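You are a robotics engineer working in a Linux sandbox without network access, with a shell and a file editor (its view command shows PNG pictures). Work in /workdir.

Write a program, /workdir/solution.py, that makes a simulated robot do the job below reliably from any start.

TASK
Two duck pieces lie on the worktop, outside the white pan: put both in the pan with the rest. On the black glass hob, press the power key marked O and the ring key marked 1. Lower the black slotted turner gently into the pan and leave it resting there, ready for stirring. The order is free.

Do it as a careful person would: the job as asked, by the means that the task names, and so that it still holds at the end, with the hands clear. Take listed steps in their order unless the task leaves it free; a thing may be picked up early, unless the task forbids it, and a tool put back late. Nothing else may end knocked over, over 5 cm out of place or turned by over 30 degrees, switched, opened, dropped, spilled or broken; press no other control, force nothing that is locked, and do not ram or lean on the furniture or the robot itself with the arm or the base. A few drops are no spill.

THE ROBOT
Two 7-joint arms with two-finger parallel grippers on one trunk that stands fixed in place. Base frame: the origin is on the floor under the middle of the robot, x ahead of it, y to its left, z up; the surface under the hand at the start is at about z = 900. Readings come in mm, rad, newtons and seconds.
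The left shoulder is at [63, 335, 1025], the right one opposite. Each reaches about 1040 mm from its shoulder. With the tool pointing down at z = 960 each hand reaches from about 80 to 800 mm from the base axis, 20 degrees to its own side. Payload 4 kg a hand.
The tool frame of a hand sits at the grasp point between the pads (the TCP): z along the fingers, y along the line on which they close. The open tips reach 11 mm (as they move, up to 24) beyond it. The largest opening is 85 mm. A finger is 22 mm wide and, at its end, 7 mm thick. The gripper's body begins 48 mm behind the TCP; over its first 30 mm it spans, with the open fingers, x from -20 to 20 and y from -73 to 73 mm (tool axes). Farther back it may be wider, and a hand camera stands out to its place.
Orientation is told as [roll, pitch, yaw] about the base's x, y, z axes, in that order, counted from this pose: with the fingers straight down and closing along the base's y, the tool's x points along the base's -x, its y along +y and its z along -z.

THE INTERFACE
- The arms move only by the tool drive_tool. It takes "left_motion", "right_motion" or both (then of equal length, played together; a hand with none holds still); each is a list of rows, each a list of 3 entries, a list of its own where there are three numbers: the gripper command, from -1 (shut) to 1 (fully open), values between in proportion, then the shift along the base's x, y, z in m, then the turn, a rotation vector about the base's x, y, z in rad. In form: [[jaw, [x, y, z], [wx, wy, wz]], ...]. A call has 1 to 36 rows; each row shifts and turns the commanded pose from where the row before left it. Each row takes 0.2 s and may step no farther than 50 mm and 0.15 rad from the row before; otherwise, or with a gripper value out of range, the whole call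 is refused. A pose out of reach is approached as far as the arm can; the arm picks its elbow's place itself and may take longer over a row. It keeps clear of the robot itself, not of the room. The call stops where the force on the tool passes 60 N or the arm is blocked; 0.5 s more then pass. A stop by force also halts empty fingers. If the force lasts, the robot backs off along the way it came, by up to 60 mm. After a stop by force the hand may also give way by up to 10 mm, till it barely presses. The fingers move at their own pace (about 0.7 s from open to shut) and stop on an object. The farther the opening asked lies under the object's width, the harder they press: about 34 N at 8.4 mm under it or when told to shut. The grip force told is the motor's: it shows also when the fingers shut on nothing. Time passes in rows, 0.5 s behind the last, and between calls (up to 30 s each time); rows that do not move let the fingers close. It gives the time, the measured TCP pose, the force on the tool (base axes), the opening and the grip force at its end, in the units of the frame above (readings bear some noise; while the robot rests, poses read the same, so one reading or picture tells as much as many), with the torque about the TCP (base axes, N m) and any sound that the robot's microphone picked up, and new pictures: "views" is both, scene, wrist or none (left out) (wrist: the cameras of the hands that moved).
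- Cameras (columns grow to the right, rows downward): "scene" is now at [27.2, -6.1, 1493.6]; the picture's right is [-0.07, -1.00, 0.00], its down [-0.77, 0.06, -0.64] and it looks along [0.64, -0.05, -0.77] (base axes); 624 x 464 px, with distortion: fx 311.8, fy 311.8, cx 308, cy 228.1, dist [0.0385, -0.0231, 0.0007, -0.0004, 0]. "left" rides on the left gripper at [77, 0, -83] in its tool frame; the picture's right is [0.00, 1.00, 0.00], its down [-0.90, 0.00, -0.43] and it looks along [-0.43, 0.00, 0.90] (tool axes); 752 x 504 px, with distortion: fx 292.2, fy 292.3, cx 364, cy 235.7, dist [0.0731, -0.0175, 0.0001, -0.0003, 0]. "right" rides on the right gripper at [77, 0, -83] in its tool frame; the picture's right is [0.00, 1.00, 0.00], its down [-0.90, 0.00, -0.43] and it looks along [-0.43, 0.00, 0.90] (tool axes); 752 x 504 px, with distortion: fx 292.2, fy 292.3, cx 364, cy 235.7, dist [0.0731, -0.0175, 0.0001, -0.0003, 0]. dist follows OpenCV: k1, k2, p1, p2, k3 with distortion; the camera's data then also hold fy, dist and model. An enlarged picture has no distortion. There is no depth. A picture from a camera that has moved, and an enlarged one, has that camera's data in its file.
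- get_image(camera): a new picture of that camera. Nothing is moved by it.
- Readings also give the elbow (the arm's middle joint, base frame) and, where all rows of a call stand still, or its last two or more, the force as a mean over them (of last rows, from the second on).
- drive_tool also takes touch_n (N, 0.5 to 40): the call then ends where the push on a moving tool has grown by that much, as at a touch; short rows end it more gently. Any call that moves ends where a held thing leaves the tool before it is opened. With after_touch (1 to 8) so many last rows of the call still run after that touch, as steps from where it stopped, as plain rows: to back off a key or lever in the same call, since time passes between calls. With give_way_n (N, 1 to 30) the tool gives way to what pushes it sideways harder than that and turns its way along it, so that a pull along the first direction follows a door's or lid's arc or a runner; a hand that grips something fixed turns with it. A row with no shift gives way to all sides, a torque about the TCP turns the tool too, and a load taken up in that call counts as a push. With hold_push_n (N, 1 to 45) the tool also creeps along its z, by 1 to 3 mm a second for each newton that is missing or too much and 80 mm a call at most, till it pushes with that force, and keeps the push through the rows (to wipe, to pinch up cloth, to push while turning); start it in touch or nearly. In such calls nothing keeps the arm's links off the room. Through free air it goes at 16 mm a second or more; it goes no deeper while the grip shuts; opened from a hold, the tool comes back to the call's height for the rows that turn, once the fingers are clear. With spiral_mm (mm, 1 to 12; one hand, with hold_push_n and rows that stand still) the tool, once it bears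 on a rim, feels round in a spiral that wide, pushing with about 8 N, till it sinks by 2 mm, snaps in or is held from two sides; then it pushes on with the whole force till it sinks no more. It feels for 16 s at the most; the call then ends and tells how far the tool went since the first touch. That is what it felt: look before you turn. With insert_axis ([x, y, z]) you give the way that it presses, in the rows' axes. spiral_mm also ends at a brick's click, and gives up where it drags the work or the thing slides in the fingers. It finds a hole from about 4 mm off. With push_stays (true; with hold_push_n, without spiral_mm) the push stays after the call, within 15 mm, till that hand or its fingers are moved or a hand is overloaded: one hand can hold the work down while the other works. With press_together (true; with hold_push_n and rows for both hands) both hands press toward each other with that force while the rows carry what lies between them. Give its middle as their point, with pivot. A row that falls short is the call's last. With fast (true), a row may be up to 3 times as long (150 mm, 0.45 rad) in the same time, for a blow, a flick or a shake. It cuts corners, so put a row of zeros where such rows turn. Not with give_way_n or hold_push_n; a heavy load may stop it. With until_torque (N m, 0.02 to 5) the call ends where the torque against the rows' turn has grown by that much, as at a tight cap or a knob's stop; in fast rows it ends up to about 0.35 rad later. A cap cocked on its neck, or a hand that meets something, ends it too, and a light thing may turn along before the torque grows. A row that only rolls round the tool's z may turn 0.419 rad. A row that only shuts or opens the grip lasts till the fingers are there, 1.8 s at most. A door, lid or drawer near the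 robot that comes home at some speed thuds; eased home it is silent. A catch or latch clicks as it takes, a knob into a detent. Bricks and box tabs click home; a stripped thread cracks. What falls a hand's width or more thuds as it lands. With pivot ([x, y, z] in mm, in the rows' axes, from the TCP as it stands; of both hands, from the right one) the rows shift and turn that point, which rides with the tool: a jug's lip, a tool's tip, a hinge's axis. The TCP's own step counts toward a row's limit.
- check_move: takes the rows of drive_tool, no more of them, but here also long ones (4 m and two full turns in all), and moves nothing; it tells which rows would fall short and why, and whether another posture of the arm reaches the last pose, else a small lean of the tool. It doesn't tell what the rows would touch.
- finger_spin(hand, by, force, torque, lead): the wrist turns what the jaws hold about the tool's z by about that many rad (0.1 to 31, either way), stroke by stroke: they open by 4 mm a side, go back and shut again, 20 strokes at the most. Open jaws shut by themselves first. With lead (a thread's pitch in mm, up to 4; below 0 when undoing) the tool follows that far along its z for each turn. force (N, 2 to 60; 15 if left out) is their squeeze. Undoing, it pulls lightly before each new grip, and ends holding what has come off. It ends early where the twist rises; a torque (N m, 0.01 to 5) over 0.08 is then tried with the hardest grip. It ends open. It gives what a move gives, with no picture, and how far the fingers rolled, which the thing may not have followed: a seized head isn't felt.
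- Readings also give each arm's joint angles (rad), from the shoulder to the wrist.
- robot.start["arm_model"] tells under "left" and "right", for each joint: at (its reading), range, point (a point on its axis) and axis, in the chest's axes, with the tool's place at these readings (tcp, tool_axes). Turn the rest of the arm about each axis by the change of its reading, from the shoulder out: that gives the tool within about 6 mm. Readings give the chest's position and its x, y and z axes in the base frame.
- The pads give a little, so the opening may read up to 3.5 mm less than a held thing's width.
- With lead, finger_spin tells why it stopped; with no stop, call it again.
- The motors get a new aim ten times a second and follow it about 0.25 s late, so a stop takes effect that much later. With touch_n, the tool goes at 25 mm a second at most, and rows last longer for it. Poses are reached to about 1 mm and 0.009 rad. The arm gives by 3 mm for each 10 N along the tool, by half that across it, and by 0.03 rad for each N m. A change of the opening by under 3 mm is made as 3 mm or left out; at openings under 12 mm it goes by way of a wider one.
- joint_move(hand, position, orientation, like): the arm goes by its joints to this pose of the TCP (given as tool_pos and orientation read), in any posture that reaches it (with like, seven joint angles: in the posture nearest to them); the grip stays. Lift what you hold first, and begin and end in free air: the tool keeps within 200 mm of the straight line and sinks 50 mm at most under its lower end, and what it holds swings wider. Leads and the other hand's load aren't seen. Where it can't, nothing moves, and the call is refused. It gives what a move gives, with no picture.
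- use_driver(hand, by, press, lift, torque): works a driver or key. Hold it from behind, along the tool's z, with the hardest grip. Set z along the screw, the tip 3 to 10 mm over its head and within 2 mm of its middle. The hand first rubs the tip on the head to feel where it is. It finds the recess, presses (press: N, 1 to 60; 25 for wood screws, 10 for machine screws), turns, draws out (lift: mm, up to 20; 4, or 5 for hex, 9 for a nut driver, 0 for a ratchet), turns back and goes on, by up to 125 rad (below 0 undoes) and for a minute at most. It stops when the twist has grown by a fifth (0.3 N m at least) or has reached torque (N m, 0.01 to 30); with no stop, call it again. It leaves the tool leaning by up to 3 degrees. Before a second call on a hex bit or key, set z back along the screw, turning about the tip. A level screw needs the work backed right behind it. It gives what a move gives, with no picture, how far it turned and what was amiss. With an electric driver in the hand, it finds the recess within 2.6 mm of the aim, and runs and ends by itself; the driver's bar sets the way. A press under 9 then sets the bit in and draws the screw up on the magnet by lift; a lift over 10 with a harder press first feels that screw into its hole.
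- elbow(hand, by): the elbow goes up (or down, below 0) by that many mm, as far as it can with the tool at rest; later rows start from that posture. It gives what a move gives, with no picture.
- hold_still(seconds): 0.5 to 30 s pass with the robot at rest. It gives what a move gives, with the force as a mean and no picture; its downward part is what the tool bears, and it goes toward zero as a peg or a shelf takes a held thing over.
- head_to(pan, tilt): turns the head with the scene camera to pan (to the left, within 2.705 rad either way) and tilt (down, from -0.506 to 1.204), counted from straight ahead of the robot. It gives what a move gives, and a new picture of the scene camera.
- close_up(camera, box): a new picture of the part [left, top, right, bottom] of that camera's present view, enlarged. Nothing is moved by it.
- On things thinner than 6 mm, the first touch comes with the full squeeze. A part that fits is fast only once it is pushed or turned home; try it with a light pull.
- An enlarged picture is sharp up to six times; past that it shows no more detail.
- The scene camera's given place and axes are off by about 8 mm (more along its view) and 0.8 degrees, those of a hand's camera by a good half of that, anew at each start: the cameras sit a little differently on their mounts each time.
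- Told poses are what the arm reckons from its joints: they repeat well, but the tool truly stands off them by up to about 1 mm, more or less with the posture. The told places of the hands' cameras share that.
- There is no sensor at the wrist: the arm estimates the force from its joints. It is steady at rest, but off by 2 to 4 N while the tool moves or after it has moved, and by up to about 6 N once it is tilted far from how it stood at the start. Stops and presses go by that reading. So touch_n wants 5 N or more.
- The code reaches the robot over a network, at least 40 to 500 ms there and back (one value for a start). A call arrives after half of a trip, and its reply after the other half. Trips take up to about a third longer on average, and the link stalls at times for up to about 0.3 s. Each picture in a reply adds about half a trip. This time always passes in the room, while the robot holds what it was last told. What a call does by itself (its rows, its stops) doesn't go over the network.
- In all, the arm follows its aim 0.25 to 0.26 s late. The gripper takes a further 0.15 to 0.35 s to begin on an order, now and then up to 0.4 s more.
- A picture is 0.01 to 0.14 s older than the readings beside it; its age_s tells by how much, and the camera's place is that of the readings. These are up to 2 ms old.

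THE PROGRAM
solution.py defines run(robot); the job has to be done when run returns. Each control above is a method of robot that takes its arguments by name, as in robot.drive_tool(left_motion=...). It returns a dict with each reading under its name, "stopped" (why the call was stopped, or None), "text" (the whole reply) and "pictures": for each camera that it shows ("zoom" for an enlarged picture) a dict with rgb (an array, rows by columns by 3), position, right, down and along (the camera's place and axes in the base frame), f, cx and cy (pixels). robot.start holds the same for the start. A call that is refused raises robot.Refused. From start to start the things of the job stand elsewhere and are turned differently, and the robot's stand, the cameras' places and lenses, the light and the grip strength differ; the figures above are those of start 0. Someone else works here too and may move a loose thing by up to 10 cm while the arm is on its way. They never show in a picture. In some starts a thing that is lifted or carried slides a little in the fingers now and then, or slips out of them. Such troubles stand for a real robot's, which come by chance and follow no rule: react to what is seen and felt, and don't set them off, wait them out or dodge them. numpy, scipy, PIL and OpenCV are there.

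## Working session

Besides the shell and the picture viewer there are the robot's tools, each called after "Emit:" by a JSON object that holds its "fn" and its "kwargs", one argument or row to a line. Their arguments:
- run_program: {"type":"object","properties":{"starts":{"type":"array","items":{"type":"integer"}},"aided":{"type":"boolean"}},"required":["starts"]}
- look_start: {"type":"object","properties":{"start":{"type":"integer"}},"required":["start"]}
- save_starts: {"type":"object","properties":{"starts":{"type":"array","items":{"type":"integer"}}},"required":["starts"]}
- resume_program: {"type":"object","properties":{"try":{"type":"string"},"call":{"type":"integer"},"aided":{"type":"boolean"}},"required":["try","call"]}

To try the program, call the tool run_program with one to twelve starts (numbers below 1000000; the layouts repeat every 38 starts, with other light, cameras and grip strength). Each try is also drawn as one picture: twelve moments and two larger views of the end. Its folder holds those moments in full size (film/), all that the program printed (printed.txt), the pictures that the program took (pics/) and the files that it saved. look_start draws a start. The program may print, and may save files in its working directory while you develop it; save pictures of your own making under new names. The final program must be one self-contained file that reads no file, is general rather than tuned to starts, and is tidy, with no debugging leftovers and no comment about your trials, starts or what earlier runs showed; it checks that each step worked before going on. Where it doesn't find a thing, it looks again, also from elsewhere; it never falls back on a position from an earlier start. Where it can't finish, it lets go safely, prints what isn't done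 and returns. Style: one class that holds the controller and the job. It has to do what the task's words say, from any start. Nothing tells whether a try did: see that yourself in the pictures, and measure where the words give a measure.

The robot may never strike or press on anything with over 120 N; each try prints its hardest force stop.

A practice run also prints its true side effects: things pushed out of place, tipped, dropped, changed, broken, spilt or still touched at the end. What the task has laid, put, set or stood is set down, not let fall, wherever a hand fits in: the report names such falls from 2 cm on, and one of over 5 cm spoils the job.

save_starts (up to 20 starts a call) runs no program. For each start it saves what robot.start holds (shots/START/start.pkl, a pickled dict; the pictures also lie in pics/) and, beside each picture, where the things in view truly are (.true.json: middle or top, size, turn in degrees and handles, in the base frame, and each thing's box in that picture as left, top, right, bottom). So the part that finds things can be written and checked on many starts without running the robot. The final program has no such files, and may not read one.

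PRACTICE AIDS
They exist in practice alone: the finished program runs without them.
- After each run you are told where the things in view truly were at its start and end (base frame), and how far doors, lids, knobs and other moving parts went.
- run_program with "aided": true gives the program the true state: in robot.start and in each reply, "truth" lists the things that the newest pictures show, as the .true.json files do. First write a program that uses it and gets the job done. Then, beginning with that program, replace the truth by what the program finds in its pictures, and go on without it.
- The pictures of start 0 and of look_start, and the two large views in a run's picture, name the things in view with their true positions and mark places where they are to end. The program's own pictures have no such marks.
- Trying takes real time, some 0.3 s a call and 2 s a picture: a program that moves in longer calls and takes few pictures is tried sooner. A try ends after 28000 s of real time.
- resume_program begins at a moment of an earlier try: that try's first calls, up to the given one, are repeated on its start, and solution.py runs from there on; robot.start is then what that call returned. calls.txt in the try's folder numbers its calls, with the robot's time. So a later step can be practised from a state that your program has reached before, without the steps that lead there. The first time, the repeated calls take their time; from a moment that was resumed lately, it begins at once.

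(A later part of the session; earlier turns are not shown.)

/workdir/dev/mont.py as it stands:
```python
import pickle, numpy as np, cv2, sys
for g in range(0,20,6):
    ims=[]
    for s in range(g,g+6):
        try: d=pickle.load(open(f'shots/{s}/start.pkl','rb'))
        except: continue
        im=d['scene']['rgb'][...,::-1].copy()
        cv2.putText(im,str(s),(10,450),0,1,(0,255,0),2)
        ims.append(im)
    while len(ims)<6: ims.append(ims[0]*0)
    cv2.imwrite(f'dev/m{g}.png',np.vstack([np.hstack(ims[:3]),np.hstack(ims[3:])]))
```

```bash
cd /workdir && sed -i "s/d\['scene'\]/d['pictures']['scene']/; s/range(0,20,6)/range(0,38,6)/" dev/mont.py && python3 dev/mont.py; cat > dev/tab.py <<'E'
import json,pickle
for s in range(38):
    th={}
    for c in ['scene','left','right']:
        for t in json.load(open(f'shots/{s}/pics/000_{c}.true.json'))['things']:
            th[(t['name'],tuple(t['centre']))]=t
    d=pickle.load(open(f'shots/{s}/start.pkl','rb'))
    print('---',s,d['left_tool_pos'],d['right_tool_pos'],d['head pan, tilt'], d['pictures']['scene']['position'], d['chest position'])
    for k in sorted(th):
        t=th[k]
        if 'key' in k[0] and not ('power' in k[0] or 'left' in k[0]): continue
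        print('   ',k[0],t['centre'],t.get('size',''),t.get('yaw',''),t.get('tilt',''),t.get('foot_top_z',''), t.get('handles','') if 'key' not in k[0] else '')
E
python3 dev/tab.py
```

```text
--- 0 [355.6, 123.6, 1153.1] [337.8, -164.5, 1231.0] [-0.073, 0.876] [  27.2   -6.1 1493.6] [-0.0, 0.1, 1024.8]
    duck piece [324.0, 19.0, 912.0] [31.0, 39.0, 25.0] 102.0 0 [900.0, 925.0] 
    duck piece [424.0, -65.0, 914.0] [36.0, 30.0, 29.0] -74.0 0 [900.0, 929.0] 
    hob power key [574.0, -40.0, 905.0]     
    left zone key [574.0, -190.0, 905.0]     
    shallow casserole pan [836.0, -158.0, 934.0] [374.0, 305.0, 58.0] -90.0 0 [905.0, 963.0] [[843.0, -337.0, 958.0], [827.0, 22.0, 958.0]]
    slotted turner [733.0, 147.0, 916.0] [336.0, 62.0, 32.0] 170.0 0 [900.0, 932.0] 
    steel mixing bowl [665.0, 350.0, 950.0] [210.0, 207.0, 100.0] -90.0 0 [900.0, 1000.0] 
--- 1 [361.2, 103.7, 1197.4] [315.8, -205.0, 1236.8] [0.042, 0.754] [  34.3    3.8 1504.3] [-0.1, -0.1, 1024.9]
    duck piece [359.0, 72.0, 914.0] [36.0, 30.0, 29.0] -92.0 0 [900.0, 929.0] 
    duck piece [417.0, 100.0, 912.0] [31.0, 39.0, 25.0] -91.0 0 [900.0, 925.0] 
    hob power key [574.0, -40.0, 905.0]     
    left zone key [574.0, -190.0, 905.0]     
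    shallow casserole pan [835.0, -158.0, 934.0] [374.0, 305.0, 58.0] -90.0 0 [905.0, 963.0] [[843.0, -338.0, 958.0], [827.0, 22.0, 958.0]]
    slotted turner [691.0, 109.0, 916.0] [336.0, 62.0, 32.0] -6.0 0 [900.0, 932.0] 
--- 2 [344.2, 151.8, 1185.1] [318.1, -200.5, 1196.0] [-0.171, 0.845] [  28.2  -14.5 1496.3] [0.2, -0.1, 1024.6]
    duck piece [315.0, 53.0, 912.0] [31.0, 39.0, 25.0] 174.0 0 [900.0, 925.0] 
    duck piece [373.0, -64.0, 914.0] [36.0, 30.0, 29.0] 92.0 0 [900.0, 929.0] 
    hob power key [574.0, 10.0, 905.0]     
    left zone key [574.0, -140.0, 905.0]     
    shallow casserole pan [836.0, -108.0, 934.0] [374.0, 305.0, 58.0] -90.0 0 [905.0, 963.0] [[843.0, -287.0, 958.0], [827.0, 72.0, 958.0]]
    slotted turner [576.0, 157.0, 916.0] [336.0, 62.0, 32.0] 3.0 0 [900.0, 932.0] 
--- 3 [366.7, 85.2, 1152.9] [375.1, -266.4, 1153.0] [-0.295, 0.834] [  26.3  -24.9 1497.2] [0.1, 0.0, 1024.8]
    duck piece [250.0, -244.0, 912.0] [31.0, 39.0, 25.0] -105.0 0 [900.0, 925.0] 
    duck piece [326.0, -200.0, 914.0] [36.0, 30.0, 29.0] -34.0 0 [900.0, 929.0] 
    duck piece [680.0, -184.0, 921.0] [22.0, 25.0, 23.0] -90.0 0 [910.0, 933.0] 
    duck piece [695.0, -238.0, 921.0] [32.0, 19.0, 22.0] -90.0 0 [910.0, 932.0] 
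    duck piece [701.0, -155.0, 919.0] [30.0, 38.0, 19.0] -90.0 0 [910.0, 929.0] 
    duck piece [705.0, -201.0, 923.0] [31.0, 25.0, 27.0] -90.0 0 [910.0, 937.0] 
    duck piece [719.0, -255.0, 924.0] [35.0, 16.0, 29.0] -90.0 0 [910.0, 939.0] 
    hob power key [524.0, -40.0, 905.0]     
    left zone key [524.0, -190.0, 905.0]     
    shallow casserole pan [785.0, -158.0, 934.0] [374.0, 305.0, 58.0] -90.0 0 [905.0, 963.0] [[793.0, -338.0, 958.0], [777.0, 22.0, 958.0]]
    slotted turner [658.0, 167.0, 916.0] [336.0, 62.0, 32.0] -2.0 0 [900.0, 932.0] 
    spoon rest [643.0, -375.0, 915.0] [76.0, 189.0, 20.0] -89.0 0 [905.0, 925.0] 
--- 4 [364.8, 91.3, 1153.2] [392.5, -239.6, 1152.9] [-0.178, 0.918] [  23.6  -14.3 1490.2] [-0.0, -0.2, 1024.9]
    duck piece [274.0, 45.0, 914.0] [36.0, 30.0, 29.0] -11.0 0 [900.0, 929.0] 
    duck piece [373.0, -157.0, 912.0] [31.0, 39.0, 25.0] 119.0 0 [900.0, 925.0] 
    duck piece [680.0, -184.0, 921.0] [22.0, 25.0, 23.0] -90.0 0 [910.0, 933.0] 
    duck piece [684.0, -94.0, 924.0] [25.0, 32.0, 28.0] -90.0 0 [910.0, 938.0] 
    duck piece [695.0, -238.0, 921.0] [32.0, 19.0, 22.0] -90.0 0 [910.0, 932.0] 
    duck piece [701.0, -155.0, 919.0] [30.0, 38.0, 19.0] -90.0 0 [910.0, 929.0] 
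    duck piece [705.0, -201.0, 923.0] [31.0, 25.0, 27.0] -90.0 0 [910.0, 937.0] 
    hob power key [524.0, -40.0, 905.0]     
    left zone key [524.0, -190.0, 905.0]     
    shallow casserole pan [785.0, -158.0, 934.0] [374.0, 305.0, 58.0] -90.0 0 [905.0, 963.0] [[793.0, -338.0, 958.0], [777.0, 22.0, 958.0]]
    slotted turner [660.0, 140.0, 916.0] [336.0, 62.0, 32.0] -178.0 0 [900.0, 932.0] 
    spoon rest [643.0, -375.0, 915.0] [76.0, 189.0, 20.0] -89.0 0 [905.0, 925.0] 
--- 5 [358.0, 115.2, 1152.9] [327.2, -185.6, 1182.4] [-0.408, 0.812] [  24.1  -34.7 1499.1] [0.1, 0.1, 1024.8]
    duck piece [432.0, -17.0, 914.0] [36.0, 30.0, 29.0] -6.0 0 [900.0, 929.0] 
    duck piece [509.0, -271.0, 912.0] [31.0, 39.0, 25.0] -95.0 0 [900.0, 925.0] 
    hob power key [574.0, -40.0, 905.0]     
    left zone key [574.0, -190.0, 905.0]     
    shallow casserole pan [835.0, -158.0, 934.0] [374.0, 305.0, 58.0] -90.0 0 [905.0, 963.0] [[843.0, -338.0, 958.0], [827.0, 22.0, 958.0]]
    slotted turner [703.0, 103.0, 916.0] [336.0, 62.0, 32.0] 1.0 0 [900.0, 932.0] 
    steel mixing bowl [665.0, 350.0, 950.0] [210.0, 207.0, 100.0] -90.0 0 [900.0, 1000.0] 
--- 6 [362.0, 101.8, 1194.7] [335.1, -169.4, 1214.2] [-0.262, 0.864] [  25.4  -21.8 1494.7] [0.1, 0.0, 1024.9]
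    duck piece [275.0, -142.0, 914.0] [36.0, 30.0, 29.0] -114.0 0 [900.0, 929.0] 
    duck piece [302.0, 122.0, 912.0] [31.0, 39.0, 25.0] -102.0 0 [900.0, 925.0] 
    hob power key [524.0, -40.0, 905.0]     
    left zone key [524.0, -190.0, 905.0]     
    shallow casserole pan [785.0, -158.0, 934.0] [374.0, 305.0, 58.0] -90.0 0 [905.0, 963.0] [[793.0, -338.0, 958.0], [777.0, 22.0, 958.0]]
    slotted turner [665.0, 96.0, 916.0] [336.0, 62.0, 32.0] -7.0 0 [900.0, 932.0] 
    steel mixing bowl [615.0, 350.0, 950.0] [210.0, 207.0, 100.0] -90.0 0 [900.0, 1000.0] 
--- 7 [369.9, 67.8, 1153.2] [375.7, -265.3, 1205.6] [-0.051, 0.925] [  24.3   -4.1 1489.6] [-0.1, -0.0, 1024.7]
    duck piece [251.0, -73.0, 914.0] [36.0, 30.0, 29.0] -82.0 0 [900.0, 929.0] 
    duck piece [339.0, -312.0, 912.0] [31.0, 39.0, 25.0] -140.0 0 [900.0, 925.0] 
    duck piece [680.0, -234.0, 921.0] [22.0, 25.0, 23.0] -90.0 0 [910.0, 933.0] 
    duck piece [684.0, -144.0, 924.0] [25.0, 32.0, 28.0] -90.0 0 [910.0, 938.0] 
    duck piece [695.0, -288.0, 921.0] [32.0, 19.0, 22.0] -90.0 0 [910.0, 932.0] 
    duck piece [701.0, -205.0, 919.0] [30.0, 38.0, 19.0] -90.0 0 [910.0, 929.0] 
    hob power key [524.0, -90.0, 905.0]     
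    left zone key [524.0, -240.0, 905.0]     
    shallow casserole pan [785.0, -208.0, 934.0] [374.0, 305.0, 58.0] -90.0 0 [905.0, 963.0] [[793.0, -388.0, 958.0], [777.0, -28.0, 958.0]]
    slotted turner [592.0, 131.0, 916.0] [336.0, 62.0, 32.0] -173.0 0 [900.0, 932.0] 
    spoon rest [643.0, -425.0, 915.0] [76.0, 189.0, 20.0] -89.0 0 [905.0, 925.0] 
    steel mixing bowl [615.0, 300.0, 950.0] [210.0, 207.0, 100.0] -90.0 0 [900.0, 1000.0] 
--- 8 [366.8, 84.8, 1197.5] [391.4, -240.0, 1152.6] [-0.288, 0.92] [  21.4  -23.  1490. ] [0.2, 0.0, 1024.7]
    duck piece [303.0, -69.0, 914.0] [36.0, 30.0, 29.0] 175.0 0 [900.0, 929.0] 
    duck piece [466.0, 27.0, 912.0] [31.0, 39.0, 25.0] -170.0 0 [900.0, 925.0] 
    duck piece [680.0, -184.0, 921.0] [22.0, 25.0, 23.0] -90.0 0 [910.0, 933.0] 
    duck piece [684.0, -94.0, 924.0] [25.0, 32.0, 28.0] -90.0 0 [910.0, 938.0] 
    duck piece [695.0, -238.0, 921.0] [32.0, 19.0, 22.0] -90.0 0 [910.0, 932.0] 
    duck piece [701.0, -155.0, 919.0] [30.0, 38.0, 19.0] -90.0 0 [910.0, 929.0] 
    duck piece [705.0, -201.0, 923.0] [31.0, 25.0, 27.0] -90.0 0 [910.0, 937.0] 
    hob power key [524.0, -40.0, 905.0]     
    left zone key [524.0, -190.0, 905.0]     
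    shallow casserole pan [785.0, -158.0, 934.0] [374.0, 305.0, 58.0] -90.0 0 [905.0, 963.0] [[793.0, -338.0, 958.0], [777.0, 22.0, 958.0]]
    slotted turner [701.0, 119.0, 916.0] [336.0, 62.0, 32.0] -1.0 0 [900.0, 932.0] 
    spoon rest [643.0, -375.0, 915.0] [76.0, 189.0, 20.0] -89.0 0 [905.0, 925.0] 
--- 9 [368.5, 74.2, 1153.1] [433.0, -328.5, 1152.9] [-0.112, 0.846] [  28.8   -9.6 1496. ] [0.1, 0.2, 1024.8]
    duck piece [296.0, -130.0, 914.0] [36.0, 30.0, 29.0] 124.0 0 [900.0, 929.0] 
    duck piece [494.0, 16.0, 912.0] [31.0, 39.0, 25.0] 72.0 0 [900.0, 925.0] 
    duck piece [680.0, -184.0, 921.0] [22.0, 25.0, 23.0] -90.0 0 [910.0, 933.0] 
    duck piece [695.0, -238.0, 921.0] [32.0, 19.0, 22.0] -90.0 0 [910.0, 932.0] 
    duck piece [705.0, -201.0, 923.0] [31.0, 25.0, 27.0] -90.0 0 [910.0, 937.0] 
    duck piece [719.0, -255.0, 924.0] [35.0, 16.0, 29.0] -90.0 0 [910.0, 939.0] 
    duck piece [720.0, -217.0, 920.0] [34.0, 25.0, 20.0] -90.0 0 [910.0, 930.0] 
    hob power key [524.0, -40.0, 905.0]     
    left zone key [524.0, -190.0, 905.0]     
    shallow casserole pan [785.0, -158.0, 934.0] [374.0, 305.0, 58.0] -90.0 0 [905.0, 963.0] [[793.0, -338.0, 958.0], [777.0, 22.0, 958.0]]
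    slotted turner [640.0, 130.0, 916.0] [336.0, 62.0, 32.0] 12.0 0 [900.0, 932.0] 
    spoon rest [643.0, -375.0, 915.0] [76.0, 189.0, 20.0] -89.0 0 [905.0, 925.0] 
--- 10 [361.2, 105.8, 1194.7] [331.7, -177.3, 1208.3] [-0.12, 0.84] [  34.7  -11.  1490.4] [0.0, -0.1, 1024.8]
    duck piece [391.0, -273.0, 912.0] [31.0, 39.0, 25.0] 118.0 0 [900.0, 925.0] 
    duck piece [472.0, 304.0, 914.0] [36.0, 30.0, 29.0] -122.0 0 [900.0, 929.0] 
    hob power key [574.0, 10.0, 905.0]     
    left zone key [574.0, -140.0, 905.0]     
    shallow casserole pan [835.0, -108.0, 934.0] [374.0, 305.0, 58.0] -90.0 0 [905.0, 963.0] [[843.0, -288.0, 958.0], [827.0, 72.0, 958.0]]
    slotted turner [804.0, 157.0, 916.0] [336.0, 62.0, 32.0] -175.0 0 [900.0, 932.0] 
--- 11 [350.5, 136.7, 1204.0] [405.5, -217.6, 1153.3] [-0.169, 0.688] [  36.2  -15.8 1510.4] [0.1, 0.0, 1024.9]
    duck piece [437.0, 102.0, 914.0] [36.0, 30.0, 29.0] 25.0 0 [900.0, 929.0] 
    duck piece [460.0, -185.0, 912.0] [31.0, 39.0, 25.0] -19.0 0 [900.0, 925.0] 
    duck piece [680.0, -133.0, 921.0] [22.0, 25.0, 23.0] -90.0 0 [910.0, 933.0] 
    duck piece [695.0, -188.0, 921.0] [32.0, 19.0, 22.0] -90.0 0 [910.0, 932.0] 
    duck piece [701.0, -104.0, 919.0] [30.0, 38.0, 19.0] -90.0 0 [910.0, 929.0] 
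    duck piece [705.0, -151.0, 923.0] [31.0, 25.0, 27.0] -90.0 0 [910.0, 937.0] 
    duck piece [719.0, -205.0, 924.0] [35.0, 16.0, 29.0] -90.0 0 [910.0, 939.0] 
    hob power key [524.0, 10.0, 905.0]     
    left zone key [524.0, -140.0, 905.0]     
    shallow casserole pan [786.0, -108.0, 934.0] [374.0, 305.0, 58.0] -90.0 0 [905.0, 963.0] [[793.0, -287.0, 958.0], [777.0, 72.0, 958.0]]
    slotted turner [681.0, 224.0, 916.0] [336.0, 62.0, 32.0] 178.0 0 [900.0, 932.0] 
    spoon rest [643.0, -325.0, 915.0] [76.0, 189.0, 20.0] -89.0 0 [905.0, 925.0] 
--- 12 [455.9, 58.0, 1152.8] [356.8, -290.5, 1203.9] [0.101, 0.785] [  32.3    8.9 1501.4] [-0.0, 0.1, 1024.7]
    duck piece [263.0, -159.0, 912.0] [31.0, 39.0, 25.0] 159.0 0 [900.0, 925.0] 
    duck piece [332.0, -29.0, 914.0] [36.0, 30.0, 29.0] 45.0 0 [900.0, 929.0] 
    duck piece [684.0, -144.0, 924.0] [25.0, 32.0, 28.0] -90.0 0 [910.0, 938.0] 
    duck piece [706.0, -141.0, 920.0] [33.0, 23.0, 21.0] -90.0 0 [910.0, 931.0] 
    duck piece [713.0, -105.0, 924.0] [30.0, 31.0, 28.0] -90.0 5 [908.0, 939.0] 
    duck piece [721.0, -132.0, 920.0] [41.0, 31.0, 21.0] -90.0 0 [910.0, 931.0] 
    duck piece [745.0, -96.0, 925.0] [26.0, 27.0, 30.0] -90.0 0 [910.0, 940.0] 
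    hob power key [524.0, -90.0, 905.0]     
    left zone key [524.0, -240.0, 905.0]     
    shallow casserole pan [785.0, -208.0, 934.0] [374.0, 305.0, 58.0] -90.0 0 [905.0, 963.0] [[793.0, -388.0, 958.0], [777.0, -28.0, 958.0]]
    slotted turner [572.0, 113.0, 916.0] [336.0, 62.0, 32.0] 7.0 0 [900.0, 932.0] 
    steel mixing bowl [615.0, 300.0, 950.0] [210.0, 207.0, 100.0] -90.0 0 [900.0, 1000.0] 
--- 13 [359.4, 109.7, 1183.8] [401.6, -223.5, 1153.4] [-0.23, 0.979] [  18.8  -17.5 1485.3] [0.1, -0.0, 1025.0]
    duck piece [247.0, -74.0, 914.0] [36.0, 30.0, 29.0] 132.0 0 [900.0, 929.0] 
    duck piece [328.0, -219.0, 912.0] [31.0, 39.0, 25.0] -78.0 0 [900.0, 925.0] 
    duck piece [680.0, -184.0, 921.0] [22.0, 25.0, 23.0] -90.0 0 [910.0, 933.0] 
    duck piece [684.0, -94.0, 924.0] [25.0, 32.0, 28.0] -90.0 0 [910.0, 938.0] 
    duck piece [695.0, -238.0, 921.0] [32.0, 19.0, 22.0] -90.0 0 [910.0, 932.0] 
    duck piece [701.0, -155.0, 919.0] [30.0, 38.0, 19.0] -90.0 0 [910.0, 929.0] 
    duck piece [705.0, -201.0, 923.0] [31.0, 25.0, 27.0] -90.0 0 [910.0, 937.0] 
    hob power key [524.0, -40.0, 905.0]     
    left zone key [524.0, -190.0, 905.0]     
    shallow casserole pan [785.0, -158.0, 934.0] [374.0, 305.0, 58.0] -90.0 0 [905.0, 963.0] [[793.0, -338.0, 958.0], [777.0, 22.0, 958.0]]
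    slotted turner [568.0, 148.0, 916.0] [336.0, 62.0, 32.0] 18.0 0 [900.0, 932.0] 
    spoon rest [643.0, -375.0, 915.0] [76.0, 189.0, 20.0] -89.0 0 [905.0, 925.0] 
--- 14 [355.3, 125.3, 1153.4] [334.8, -171.2, 1215.7] [0.229, 0.764] [  31.4   20.5 1503.3] [-0.1, 0.2, 1025.0]
    duck piece [267.0, 287.0, 914.0] [36.0, 30.0, 29.0] 146.0 0 [900.0, 929.0] 
    duck piece [473.0, -237.0, 912.0] [31.0, 39.0, 25.0] 66.0 0 [900.0, 925.0] 
    duck piece [684.0, -44.0, 924.0] [25.0, 32.0, 28.0] -90.0 0 [910.0, 938.0] 
    duck piece [714.0, -5.0, 924.0] [30.0, 31.0, 28.0] -90.0 5 [908.0, 939.0] 
    hob power key [524.0, 10.0, 905.0]     
    left zone key [524.0, -140.0, 905.0]     
    shallow casserole pan [785.0, -108.0, 934.0] [374.0, 305.0, 58.0] -90.0 0 [905.0, 963.0] [[793.0, -288.0, 958.0], [777.0, 72.0, 958.0]]
    slotted turner [703.0, 202.0, 916.0] [336.0, 62.0, 32.0] 179.0 0 [900.0, 932.0] 
    steel mixing bowl [615.0, 400.0, 950.0] [210.0, 207.0, 100.0] -90.0 0 [900.0, 1000.0] 
--- 15 [367.6, 79.6, 1152.8] [388.7, -246.3, 1173.6] [-0.195, 0.895] [  24.8  -16.1 1492. ] [-0.1, -0.1, 1024.9]
    duck piece [291.0, -22.0, 914.0] [36.0, 30.0, 29.0] 65.0 0 [900.0, 929.0] 
    duck piece [441.0, -302.0, 912.0] [31.0, 39.0, 25.0] -108.0 0 [900.0, 925.0] 
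    duck piece [680.0, -234.0, 921.0] [22.0, 25.0, 23.0] -90.0 0 [910.0, 933.0] 
    duck piece [684.0, -144.0, 924.0] [25.0, 32.0, 28.0] -90.0 0 [910.0, 938.0] 
    duck piece [695.0, -288.0, 921.0] [32.0, 19.0, 22.0] -90.0 0 [910.0, 932.0] 
    duck piece [701.0, -205.0, 919.0] [30.0, 38.0, 19.0] -90.0 0 [910.0, 929.0] 
    duck piece [705.0, -251.0, 923.0] [31.0, 25.0, 27.0] -90.0 0 [910.0, 937.0] 
    hob power key [524.0, -90.0, 905.0]     
    left zone key [524.0, -240.0, 905.0]     
    shallow casserole pan [785.0, -208.0, 934.0] [374.0, 305.0, 58.0] -90.0 0 [905.0, 963.0] [[793.0, -388.0, 958.0], [777.0, -28.0, 958.0]]
    slotted turner [658.0, 117.0, 916.0] [336.0, 62.0, 32.0] -2.0 0 [900.0, 932.0] 
    steel mixing bowl [615.0, 300.0, 950.0] [210.0, 207.0, 100.0] -90.0 0 [900.0, 1000.0] 
--- 16 [457.8, 43.8, 1152.9] [299.2, -229.0, 1253.2] [-0.023, 0.768] [  33.6   -2.1 1503. ] [0.1, -0.0, 1024.9]
    duck piece [368.0, -16.0, 914.0] [36.0, 30.0, 29.0] 47.0 0 [900.0, 929.0] 
    duck piece [448.0, -199.0, 912.0] [31.0, 39.0, 25.0] 25.0 0 [900.0, 925.0] 
    duck piece [684.0, -144.0, 924.0] [25.0, 32.0, 28.0] -90.0 0 [910.0, 938.0] 
    duck piece [701.0, -205.0, 919.0] [30.0, 38.0, 19.0] -90.0 0 [910.0, 929.0] 
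    duck piece [706.0, -141.0, 920.0] [33.0, 23.0, 21.0] -90.0 0 [910.0, 931.0] 
    duck piece [713.0, -105.0, 924.0] [30.0, 31.0, 28.0] -90.0 5 [908.0, 939.0] 
    duck piece [721.0, -132.0, 920.0] [41.0, 31.0, 21.0] -90.0 0 [910.0, 931.0] 
    duck piece [745.0, -96.0, 925.0] [26.0, 27.0, 30.0] -90.0 0 [910.0, 940.0] 
< truncated lines 182-262 >
...] 
    top drawer unit drawer [540.0, 250.0, 777.0]     [[222.0, 250.0, 797.0]]
--- 23 [350.1, 137.5, 1205.7] [347.5, -144.4, 1187.8] [0.127, 0.826] [  29.8   10.9 1497.9] [0.1, 0.0, 1024.8]
    duck piece [268.0, -104.0, 912.0] [31.0, 39.0, 25.0] -117.0 0 [900.0, 925.0] 
    duck piece [400.0, 145.0, 914.0] [36.0, 30.0, 29.0] 137.0 0 [900.0, 929.0] 
    duck piece [680.0, -133.0, 921.0] [22.0, 25.0, 23.0] -90.0 0 [910.0, 933.0] 
    duck piece [684.0, -43.0, 924.0] [25.0, 32.0, 28.0] -90.0 0 [910.0, 938.0] 
    duck piece [695.0, -188.0, 921.0] [32.0, 19.0, 22.0] -90.0 0 [910.0, 932.0] 
    duck piece [701.0, -104.0, 919.0] [30.0, 38.0, 19.0] -90.0 0 [910.0, 929.0] 
    duck piece [705.0, -151.0, 923.0] [31.0, 25.0, 27.0] -90.0 0 [910.0, 937.0] 
    hob power key [524.0, 10.0, 905.0]     
    left zone key [524.0, -140.0, 905.0]     
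    shallow casserole pan [786.0, -108.0, 934.0] [374.0, 305.0, 58.0] -90.0 0 [905.0, 963.0] [[793.0, -287.0, 958.0], [777.0, 72.0, 958.0]]
    slotted turner [695.0, 203.0, 916.0] [336.0, 62.0, 32.0] 176.0 0 [900.0, 932.0] 
    spoon rest [643.0, -325.0, 915.0] [76.0, 189.0, 20.0] -89.0 0 [905.0, 925.0] 
--- 24 [353.8, 127.2, 1176.3] [344.2, -152.9, 1175.4] [0.066, 0.84] [  29.5    5.6 1496.7] [0.1, -0.0, 1024.7]
    duck piece [293.0, 42.0, 912.0] [31.0, 39.0, 25.0] -141.0 0 [900.0, 925.0] 
    duck piece [365.0, 250.0, 914.0] [36.0, 30.0, 29.0] -66.0 0 [900.0, 929.0] 
    duck piece [680.0, -134.0, 921.0] [22.0, 25.0, 23.0] -90.0 0 [910.0, 933.0] 
    duck piece [684.0, -44.0, 924.0] [25.0, 32.0, 28.0] -90.0 0 [910.0, 938.0] 
    duck piece [695.0, -188.0, 921.0] [32.0, 19.0, 22.0] -90.0 0 [910.0, 932.0] 
    duck piece [701.0, -105.0, 919.0] [30.0, 38.0, 19.0] -90.0 0 [910.0, 929.0] 
    hob power key [524.0, 10.0, 905.0]     
    left zone key [524.0, -140.0, 905.0]     
    shallow casserole pan [785.0, -108.0, 934.0] [374.0, 305.0, 58.0] -90.0 0 [905.0, 963.0] [[793.0, -288.0, 958.0], [777.0, 72.0, 958.0]]
    slotted turner [577.0, 204.0, 916.0] [336.0, 62.0, 32.0] -14.0 0 [900.0, 932.0] 
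    spoon rest [643.0, -325.0, 915.0] [76.0, 189.0, 20.0] -89.0 0 [905.0, 925.0] 
    steel mixing bowl [615.0, 400.0, 950.0] [210.0, 207.0, 100.0] -90.0 0 [900.0, 1000.0] 
--- 25 [368.7, 76.3, 1202.2] [403.8, -219.8, 1153.1] [0.042, 0.867] [  27.9    3.5 1494.3] [0.1, 0.1, 1024.7]
    duck piece [264.0, -39.0, 912.0] [31.0, 39.0, 25.0] -91.0 0 [900.0, 925.0] 
    duck piece [385.0, 63.0, 914.0] [36.0, 30.0, 29.0] 138.0 0 [900.0, 929.0] 
    duck piece [680.0, -233.0, 921.0] [22.0, 25.0, 23.0] -90.0 0 [910.0, 933.0] 
    duck piece [684.0, -143.0, 924.0] [25.0, 32.0, 28.0] -90.0 0 [910.0, 938.0] 
    duck piece [695.0, -288.0, 921.0] [32.0, 19.0, 22.0] -90.0 0 [910.0, 932.0] 
    duck piece [701.0, -204.0, 919.0] [30.0, 38.0, 19.0] -90.0 0 [910.0, 929.0] 
    duck piece [705.0, -251.0, 923.0] [31.0, 25.0, 27.0] -90.0 0 [910.0, 937.0] 
    duck piece [706.0, -141.0, 920.0] [33.0, 23.0, 21.0] -90.0 0 [910.0, 931.0] 
    hob power key [524.0, -90.0, 905.0]     
    left zone key [524.0, -240.0, 905.0]     
    shallow casserole pan [786.0, -208.0, 934.0] [374.0, 305.0, 58.0] -90.0 0 [905.0, 963.0] [[793.0, -387.0, 958.0], [777.0, -28.0, 958.0]]
    slotted turner [632.0, 120.0, 916.0] [336.0, 62.0, 32.0] -4.0 0 [900.0, 932.0] 
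--- 26 [350.8, 136.0, 1153.2] [420.1, -187.1, 1152.9] [0.033, 0.794] [  32.3    2.9 1500.7] [-0.1, 0.0, 1024.7]
    duck piece [283.0, 27.0, 912.0] [31.0, 39.0, 25.0] 110.0 0 [900.0, 925.0] 
    duck piece [387.0, 4.0, 914.0] [36.0, 30.0, 29.0] 104.0 0 [900.0, 929.0] 
    duck piece [680.0, -134.0, 921.0] [22.0, 25.0, 23.0] -90.0 0 [910.0, 933.0] 
    duck piece [695.0, -188.0, 921.0] [32.0, 19.0, 22.0] -90.0 0 [910.0, 932.0] 
    duck piece [701.0, -105.0, 919.0] [30.0, 38.0, 19.0] -90.0 0 [910.0, 929.0] 
    duck piece [705.0, -151.0, 923.0] [31.0, 25.0, 27.0] -90.0 0 [910.0, 937.0] 
    duck piece [719.0, -205.0, 924.0] [35.0, 16.0, 29.0] -90.0 0 [910.0, 939.0] 
    hob power key [524.0, 10.0, 905.0]     
    left zone key [524.0, -140.0, 905.0]     
    shallow casserole pan [785.0, -108.0, 934.0] [374.0, 305.0, 58.0] -90.0 0 [905.0, 963.0] [[793.0, -288.0, 958.0], [777.0, 72.0, 958.0]]
    slotted turner [529.0, 240.0, 916.0] [336.0, 62.0, 32.0] -2.0 0 [900.0, 932.0] 
    spoon rest [643.0, -325.0, 915.0] [76.0, 189.0, 20.0] -89.0 0 [905.0, 925.0] 
--- 27 [368.4, 75.1, 1152.7] [381.8, -256.1, 1153.1] [-0.106, 0.801] [  31.4   -9.4 1500.1] [-0.0, -0.2, 1024.7]
    duck piece [318.0, -281.0, 912.0] [31.0, 39.0, 25.0] -14.0 0 [900.0, 925.0] 
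    duck piece [323.0, 80.0, 914.0] [36.0, 30.0, 29.0] -31.0 0 [900.0, 929.0] 
    duck piece [680.0, -184.0, 921.0] [22.0, 25.0, 23.0] -90.0 0 [910.0, 933.0] 
    duck piece [695.0, -238.0, 921.0] [32.0, 19.0, 22.0] -90.0 0 [910.0, 932.0] 
    duck piece [701.0, -155.0, 919.0] [30.0, 38.0, 19.0] -90.0 0 [910.0, 929.0] 
    duck piece [705.0, -201.0, 923.0] [31.0, 25.0, 27.0] -90.0 0 [910.0, 937.0] 
    duck piece [719.0, -255.0, 924.0] [35.0, 16.0, 29.0] -90.0 0 [910.0, 939.0] 
    hob power key [524.0, -40.0, 905.0]     
    left zone key [524.0, -190.0, 905.0]     
    shallow casserole pan [785.0, -158.0, 934.0] [374.0, 305.0, 58.0] -90.0 0 [905.0, 963.0] [[793.0, -338.0, 958.0], [777.0, 22.0, 958.0]]
    slotted turner [679.0, 174.0, 916.0] [336.0, 62.0, 32.0] -177.0 0 [900.0, 932.0] 
    spoon rest [643.0, -375.0, 915.0] [76.0, 189.0, 20.0] -89.0 0 [905.0, 925.0] 
--- 28 [361.8, 103.8, 1153.0] [315.6, -205.4, 1204.2] [-0.073, 0.78] [  32.7   -6.5 1501.8] [0.1, 0.0, 1024.8]
    duck piece [268.0, -183.0, 912.0] [31.0, 39.0, 25.0] -69.0 0 [900.0, 925.0] 
    duck piece [367.0, 22.0, 914.0] [36.0, 30.0, 29.0] -44.0 0 [900.0, 929.0] 
    hob power key [524.0, -90.0, 905.0]     
    left zone key [524.0, -240.0, 905.0]     
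    shallow casserole pan [785.0, -208.0, 934.0] [374.0, 305.0, 58.0] -90.0 0 [905.0, 963.0] [[793.0, -388.0, 958.0], [777.0, -28.0, 958.0]]
    slotted turner [688.0, 123.0, 916.0] [336.0, 62.0, 32.0] -2.0 0 [900.0, 932.0] 
    steel mixing bowl [615.0, 300.0, 950.0] [210.0, 207.0, 100.0] -90.0 0 [900.0, 1000.0] 
    top drawer unit drawer [540.0, 250.0, 777.0]     [[222.0, 250.0, 797.0]]
--- 29 [355.1, 124.3, 1153.1] [395.1, -235.1, 1153.7] [-0.021, 0.944] [  23.1   -1.8 1488. ] [-0.2, -0.1, 1024.8]
    duck piece [283.0, 111.0, 914.0] [36.0, 30.0, 29.0] 101.0 0 [900.0, 929.0] 
    duck piece [286.0, -57.0, 912.0] [31.0, 39.0, 25.0] -156.0 0 [900.0, 925.0] 
    duck piece [680.0, -184.0, 921.0] [22.0, 25.0, 23.0] -90.0 0 [910.0, 933.0] 
    duck piece [684.0, -94.0, 924.0] [25.0, 32.0, 28.0] -90.0 0 [910.0, 938.0] 
    duck piece [695.0, -238.0, 921.0] [32.0, 19.0, 22.0] -90.0 0 [910.0, 932.0] 
    duck piece [701.0, -155.0, 919.0] [30.0, 38.0, 19.0] -90.0 0 [910.0, 929.0] 
    duck piece [705.0, -201.0, 923.0] [31.0, 25.0, 27.0] -90.0 0 [910.0, 937.0] 
    hob power key [524.0, -40.0, 905.0]     
    left zone key [524.0, -190.0, 905.0]     
    shallow casserole pan [785.0, -158.0, 934.0] [374.0, 305.0, 58.0] -90.0 0 [905.0, 963.0] [[793.0, -338.0, 958.0], [777.0, 22.0, 958.0]]
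    slotted turner [687.0, 186.0, 916.0] [336.0, 62.0, 32.0] 5.0 0 [900.0, 932.0] 
    spoon rest [643.0, -375.0, 915.0] [76.0, 189.0, 20.0] -89.0 0 [905.0, 925.0] 
--- 30 [457.0, 55.0, 1187.9] [358.0, -289.2, 1152.6] [0.161, 0.895] [  25.3   13.1 1492. ] [0.0, -0.0, 1024.8]
    duck piece [362.0, -274.0, 912.0] [31.0, 39.0, 25.0] -40.0 0 [900.0, 925.0] 
    duck piece [367.0, -180.0, 914.0] [36.0, 30.0, 29.0] 124.0 0 [900.0, 929.0] 
    duck piece [734.0, -94.0, 924.0] [25.0, 32.0, 28.0] -90.0 0 [910.0, 938.0] 
    duck piece [756.0, -91.0, 920.0] [33.0, 23.0, 21.0] -90.0 0 [910.0, 931.0] 
    duck piece [764.0, -55.0, 924.0] [30.0, 31.0, 28.0] -90.0 5 [908.0, 939.0] 
    duck piece [771.0, -82.0, 920.0] [41.0, 31.0, 21.0] -90.0 0 [910.0, 931.0] 
    hob power key [574.0, -40.0, 905.0]     
    left zone key [574.0, -190.0, 905.0]     
    shallow casserole pan [835.0, -158.0, 934.0] [374.0, 305.0, 58.0] -90.0 0 [905.0, 963.0] [[843.0, -338.0, 958.0], [827.0, 22.0, 958.0]]
    slotted turner [627.0, 189.0, 916.0] [336.0, 62.0, 32.0] -177.0 0 [900.0, 932.0] 
    spoon rest [693.0, -375.0, 915.0] [76.0, 189.0, 20.0] -89.0 0 [905.0, 925.0] 
    steel mixing bowl [665.0, 350.0, 950.0] [210.0, 207.0, 100.0] -90.0 0 [900.0, 1000.0] 
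--- 31 [365.0, 91.9, 1189.5] [326.0, -187.9, 1183.9] [0.117, 0.752] [  33.8   10.6 1504.3] [-0.1, -0.0, 1024.8]
    duck piece [308.0, 66.0, 912.0] [31.0, 39.0, 25.0] 81.0 0 [900.0, 925.0] 
    duck piece [469.0, -90.0, 914.0] [36.0, 30.0, 29.0] -149.0 0 [900.0, 929.0] 
    duck piece [680.0, -134.0, 921.0] [22.0, 25.0, 23.0] -90.0 0 [910.0, 933.0] 
    duck piece [684.0, -44.0, 924.0] [25.0, 32.0, 28.0] -90.0 0 [910.0, 938.0] 
    duck piece [714.0, -5.0, 924.0] [30.0, 31.0, 28.0] -90.0 5 [908.0, 939.0] 
    hob power key [524.0, 10.0, 905.0]     
    left zone key [524.0, -140.0, 905.0]     
    shallow casserole pan [785.0, -108.0, 934.0] [374.0, 305.0, 58.0] -90.0 0 [905.0, 963.0] [[793.0, -288.0, 958.0], [777.0, 72.0, 958.0]]
    slotted turner [658.0, 217.0, 916.0] [336.0, 62.0, 32.0] -2.0 0 [900.0, 932.0] 
    spoon rest [643.0, -325.0, 915.0] [76.0, 189.0, 20.0] -89.0 0 [905.0, 925.0] 
--- 32 [372.2, 56.4, 1184.5] [305.3, -219.4, 1214.9] [0.002, 0.691] [3.73e+01 2.00e-01 1.51e+03] [0.0, 0.1, 1024.6]
    duck piece [349.0, -247.0, 912.0] [31.0, 39.0, 25.0] 36.0 0 [900.0, 925.0] 
    duck piece [455.0, 56.0, 914.0] [36.0, 30.0, 29.0] -77.0 0 [900.0, 929.0] 
    hob power key [524.0, -90.0, 905.0]     
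    left zone key [524.0, -240.0, 905.0]     
    shallow casserole pan [785.0, -208.0, 934.0] [374.0, 305.0, 58.0] -90.0 0 [905.0, 963.0] [[793.0, -388.0, 958.0], [777.0, -28.0, 958.0]]
    slotted turner [690.0, 77.0, 916.0] [336.0, 62.0, 32.0] 165.0 0 [900.0, 932.0] 
    steel mixing bowl [615.0, 300.0, 950.0] [210.0, 207.0, 100.0] -90.0 0 [900.0, 1000.0] 
--- 33 [355.5, 120.4, 1175.7] [396.0, -233.7, 1153.1] [0.023, 0.784] [  33.     2.  1501.5] [-0.1, -0.1, 1024.8]
    duck piece [325.0, -125.0, 914.0] [36.0, 30.0, 29.0] -138.0 0 [900.0, 929.0] 
    duck piece [414.0, 3.0, 912.0] [31.0, 39.0, 25.0] 44.0 0 [900.0, 925.0] 
    duck piece [680.0, -184.0, 921.0] [22.0, 25.0, 23.0] -90.0 0 [910.0, 933.0] 
    duck piece [684.0, -94.0, 924.0] [25.0, 32.0, 28.0] -90.0 0 [910.0, 938.0] 
    duck piece [695.0, -238.0, 921.0] [32.0, 19.0, 22.0] -90.0 0 [910.0, 932.0] 
    duck piece [701.0, -155.0, 919.0] [30.0, 38.0, 19.0] -90.0 0 [910.0, 929.0] 
    duck piece [705.0, -201.0, 923.0] [31.0, 25.0, 27.0] -90.0 0 [910.0, 937.0] 
    hob power key [524.0, -40.0, 905.0]     
    left zone key [524.0, -190.0, 905.0]     
    shallow casserole pan [785.0, -158.0, 934.0] [374.0, 305.0, 58.0] -90.0 0 [905.0, 963.0] [[793.0, -338.0, 958.0], [777.0, 22.0, 958.0]]
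    slotted turner [643.0, 89.0, 916.0] [336.0, 62.0, 32.0] -5.0 0 [900.0, 932.0] 
    spoon rest [643.0, -375.0, 915.0] [76.0, 189.0, 20.0] -89.0 0 [905.0, 925.0] 
--- 34 [361.2, 106.9, 1192.4] [411.6, -205.6, 1152.8] [0.161, 0.791] [  31.3   14.2 1501. ] [-0.1, -0.1, 1024.8]
    duck piece [358.0, 161.0, 914.0] [36.0, 30.0, 29.0] -138.0 0 [900.0, 929.0] 
    duck piece [453.0, -109.0, 912.0] [31.0, 39.0, 25.0] 115.0 0 [900.0, 925.0] 
    duck piece [680.0, -184.0, 921.0] [22.0, 25.0, 23.0] -90.0 0 [910.0, 933.0] 
    duck piece [684.0, -94.0, 924.0] [25.0, 32.0, 28.0] -90.0 0 [910.0, 938.0] 
    duck piece [695.0, -238.0, 921.0] [32.0, 19.0, 22.0] -90.0 0 [910.0, 932.0] 
    duck piece [701.0, -155.0, 919.0] [30.0, 38.0, 19.0] -90.0 0 [910.0, 929.0] 
    duck piece [705.0, -201.0, 923.0] [31.0, 25.0, 27.0] -90.0 0 [910.0, 937.0] 
    hob power key [524.0, -40.0, 905.0]     
    left zone key [524.0, -190.0, 905.0]     
    shallow casserole pan [785.0, -158.0, 934.0] [374.0, 305.0, 58.0] -90.0 0 [905.0, 963.0] [[793.0, -338.0, 958.0], [777.0, 22.0, 958.0]]
    slotted turner [706.0, 175.0, 916.0] [336.0, 62.0, 32.0] -3.0 0 [900.0, 932.0] 
    spoon rest [643.0, -375.0, 915.0] [76.0, 189.0, 20.0] -89.0 0 [905.0, 925.0] 
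--- 35 [357.7, 117.1, 1185.2] [417.3, -194.5, 1153.0] [0.161, 0.916] [  23.9   12.9 1490.2] [0.1, 0.1, 1024.8]
    duck piece [280.0, 63.0, 912.0] [31.0, 39.0, 25.0] 36.0 0 [900.0, 925.0] 
    duck piece [374.0, 269.0, 914.0] [36.0, 30.0, 29.0] -78.0 0 [900.0, 929.0] 
    duck piece [680.0, -184.0, 921.0] [22.0, 25.0, 23.0] -90.0 0 [910.0, 933.0] 
    duck piece [684.0, -94.0, 924.0] [25.0, 32.0, 28.0] -90.0 0 [910.0, 938.0] 
    duck piece [695.0, -238.0, 921.0] [32.0, 19.0, 22.0] -90.0 0 [910.0, 932.0] 
    duck piece [701.0, -155.0, 919.0] [30.0, 38.0, 19.0] -90.0 0 [910.0, 929.0] 
    duck piece [705.0, -201.0, 923.0] [31.0, 25.0, 27.0] -90.0 0 [910.0, 937.0] 
    hob power key [524.0, -40.0, 905.0]     
    left zone key [524.0, -190.0, 905.0]     
    shallow casserole pan [785.0, -158.0, 934.0] [374.0, 305.0, 58.0] -90.0 0 [905.0, 963.0] [[793.0, -338.0, 958.0], [777.0, 22.0, 958.0]]
    slotted turner [658.0, 167.0, 916.0] [336.0, 62.0, 32.0] -2.0 0 [900.0, 932.0] 
    spoon rest [643.0, -375.0, 915.0] [76.0, 189.0, 20.0] -89.0 0 [905.0, 925.0] 
--- 36 [367.4, 78.8, 1196.9] [300.8, -225.8, 1231.0] [-0.243, 0.695] [  34.4  -22.4 1509.6] [0.1, 0.0, 1024.9]
    duck piece [375.0, 220.0, 914.0] [36.0, 30.0, 29.0] -175.0 0 [900.0, 929.0] 
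    duck piece [429.0, -203.0, 912.0] [31.0, 39.0, 25.0] -47.0 0 [900.0, 925.0] 
    hob power key [524.0, -90.0, 905.0]     
    left zone key [524.0, -240.0, 905.0]     
    shallow casserole pan [785.0, -208.0, 934.0] [374.0, 305.0, 58.0] -90.0 0 [905.0, 963.0] [[793.0, -388.0, 958.0], [777.0, -28.0, 958.0]]
    slotted turner [746.0, 40.0, 916.0] [336.0, 62.0, 32.0] 177.0 0 [900.0, 932.0] 
    steel mixing bowl [615.0, 300.0, 950.0] [210.0, 207.0, 100.0] -90.0 0 [900.0, 1000.0] 
--- 37 [351.0, 136.1, 1192.9] [356.2, -121.5, 1178.8] [-0.129, 0.796] [  31.4  -11.3 1500.5] [0.1, 0.0, 1024.8]
    duck piece [420.0, 61.0, 912.0] [31.0, 39.0, 25.0] 4.0 0 [900.0, 925.0] 
    duck piece [450.0, 276.0, 914.0] [36.0, 30.0, 29.0] -36.0 0 [900.0, 929.0] 
    duck piece [680.0, -134.0, 921.0] [22.0, 25.0, 23.0] -90.0 0 [910.0, 933.0] 
    duck piece [684.0, -44.0, 924.0] [25.0, 32.0, 28.0] -90.0 0 [910.0, 938.0] 
    duck piece [695.0, -188.0, 921.0] [32.0, 19.0, 22.0] -90.0 0 [910.0, 932.0] 
    duck piece [701.0, -105.0, 919.0] [30.0, 38.0, 19.0] -90.0 0 [910.0, 929.0] 
    duck piece [705.0, -151.0, 923.0] [31.0, 25.0, 27.0] -90.0 0 [910.0, 937.0] 
    duck piece [706.0, -41.0, 920.0] [33.0, 23.0, 21.0] -90.0 0 [910.0, 931.0] 
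    hob power key [524.0, 10.0, 905.0]     
    left zone key [524.0, -140.0, 905.0]     
    shallow casserole pan [785.0, -108.0, 934.0] [374.0, 305.0, 58.0] -90.0 0 [905.0, 963.0] [[793.0, -288.0, 958.0], [777.0, 72.0, 958.0]]
    slotted turner [658.0, 217.0, 916.0] [336.0, 62.0, 32.0] -2.0 0 [900.0, 932.0] 
```

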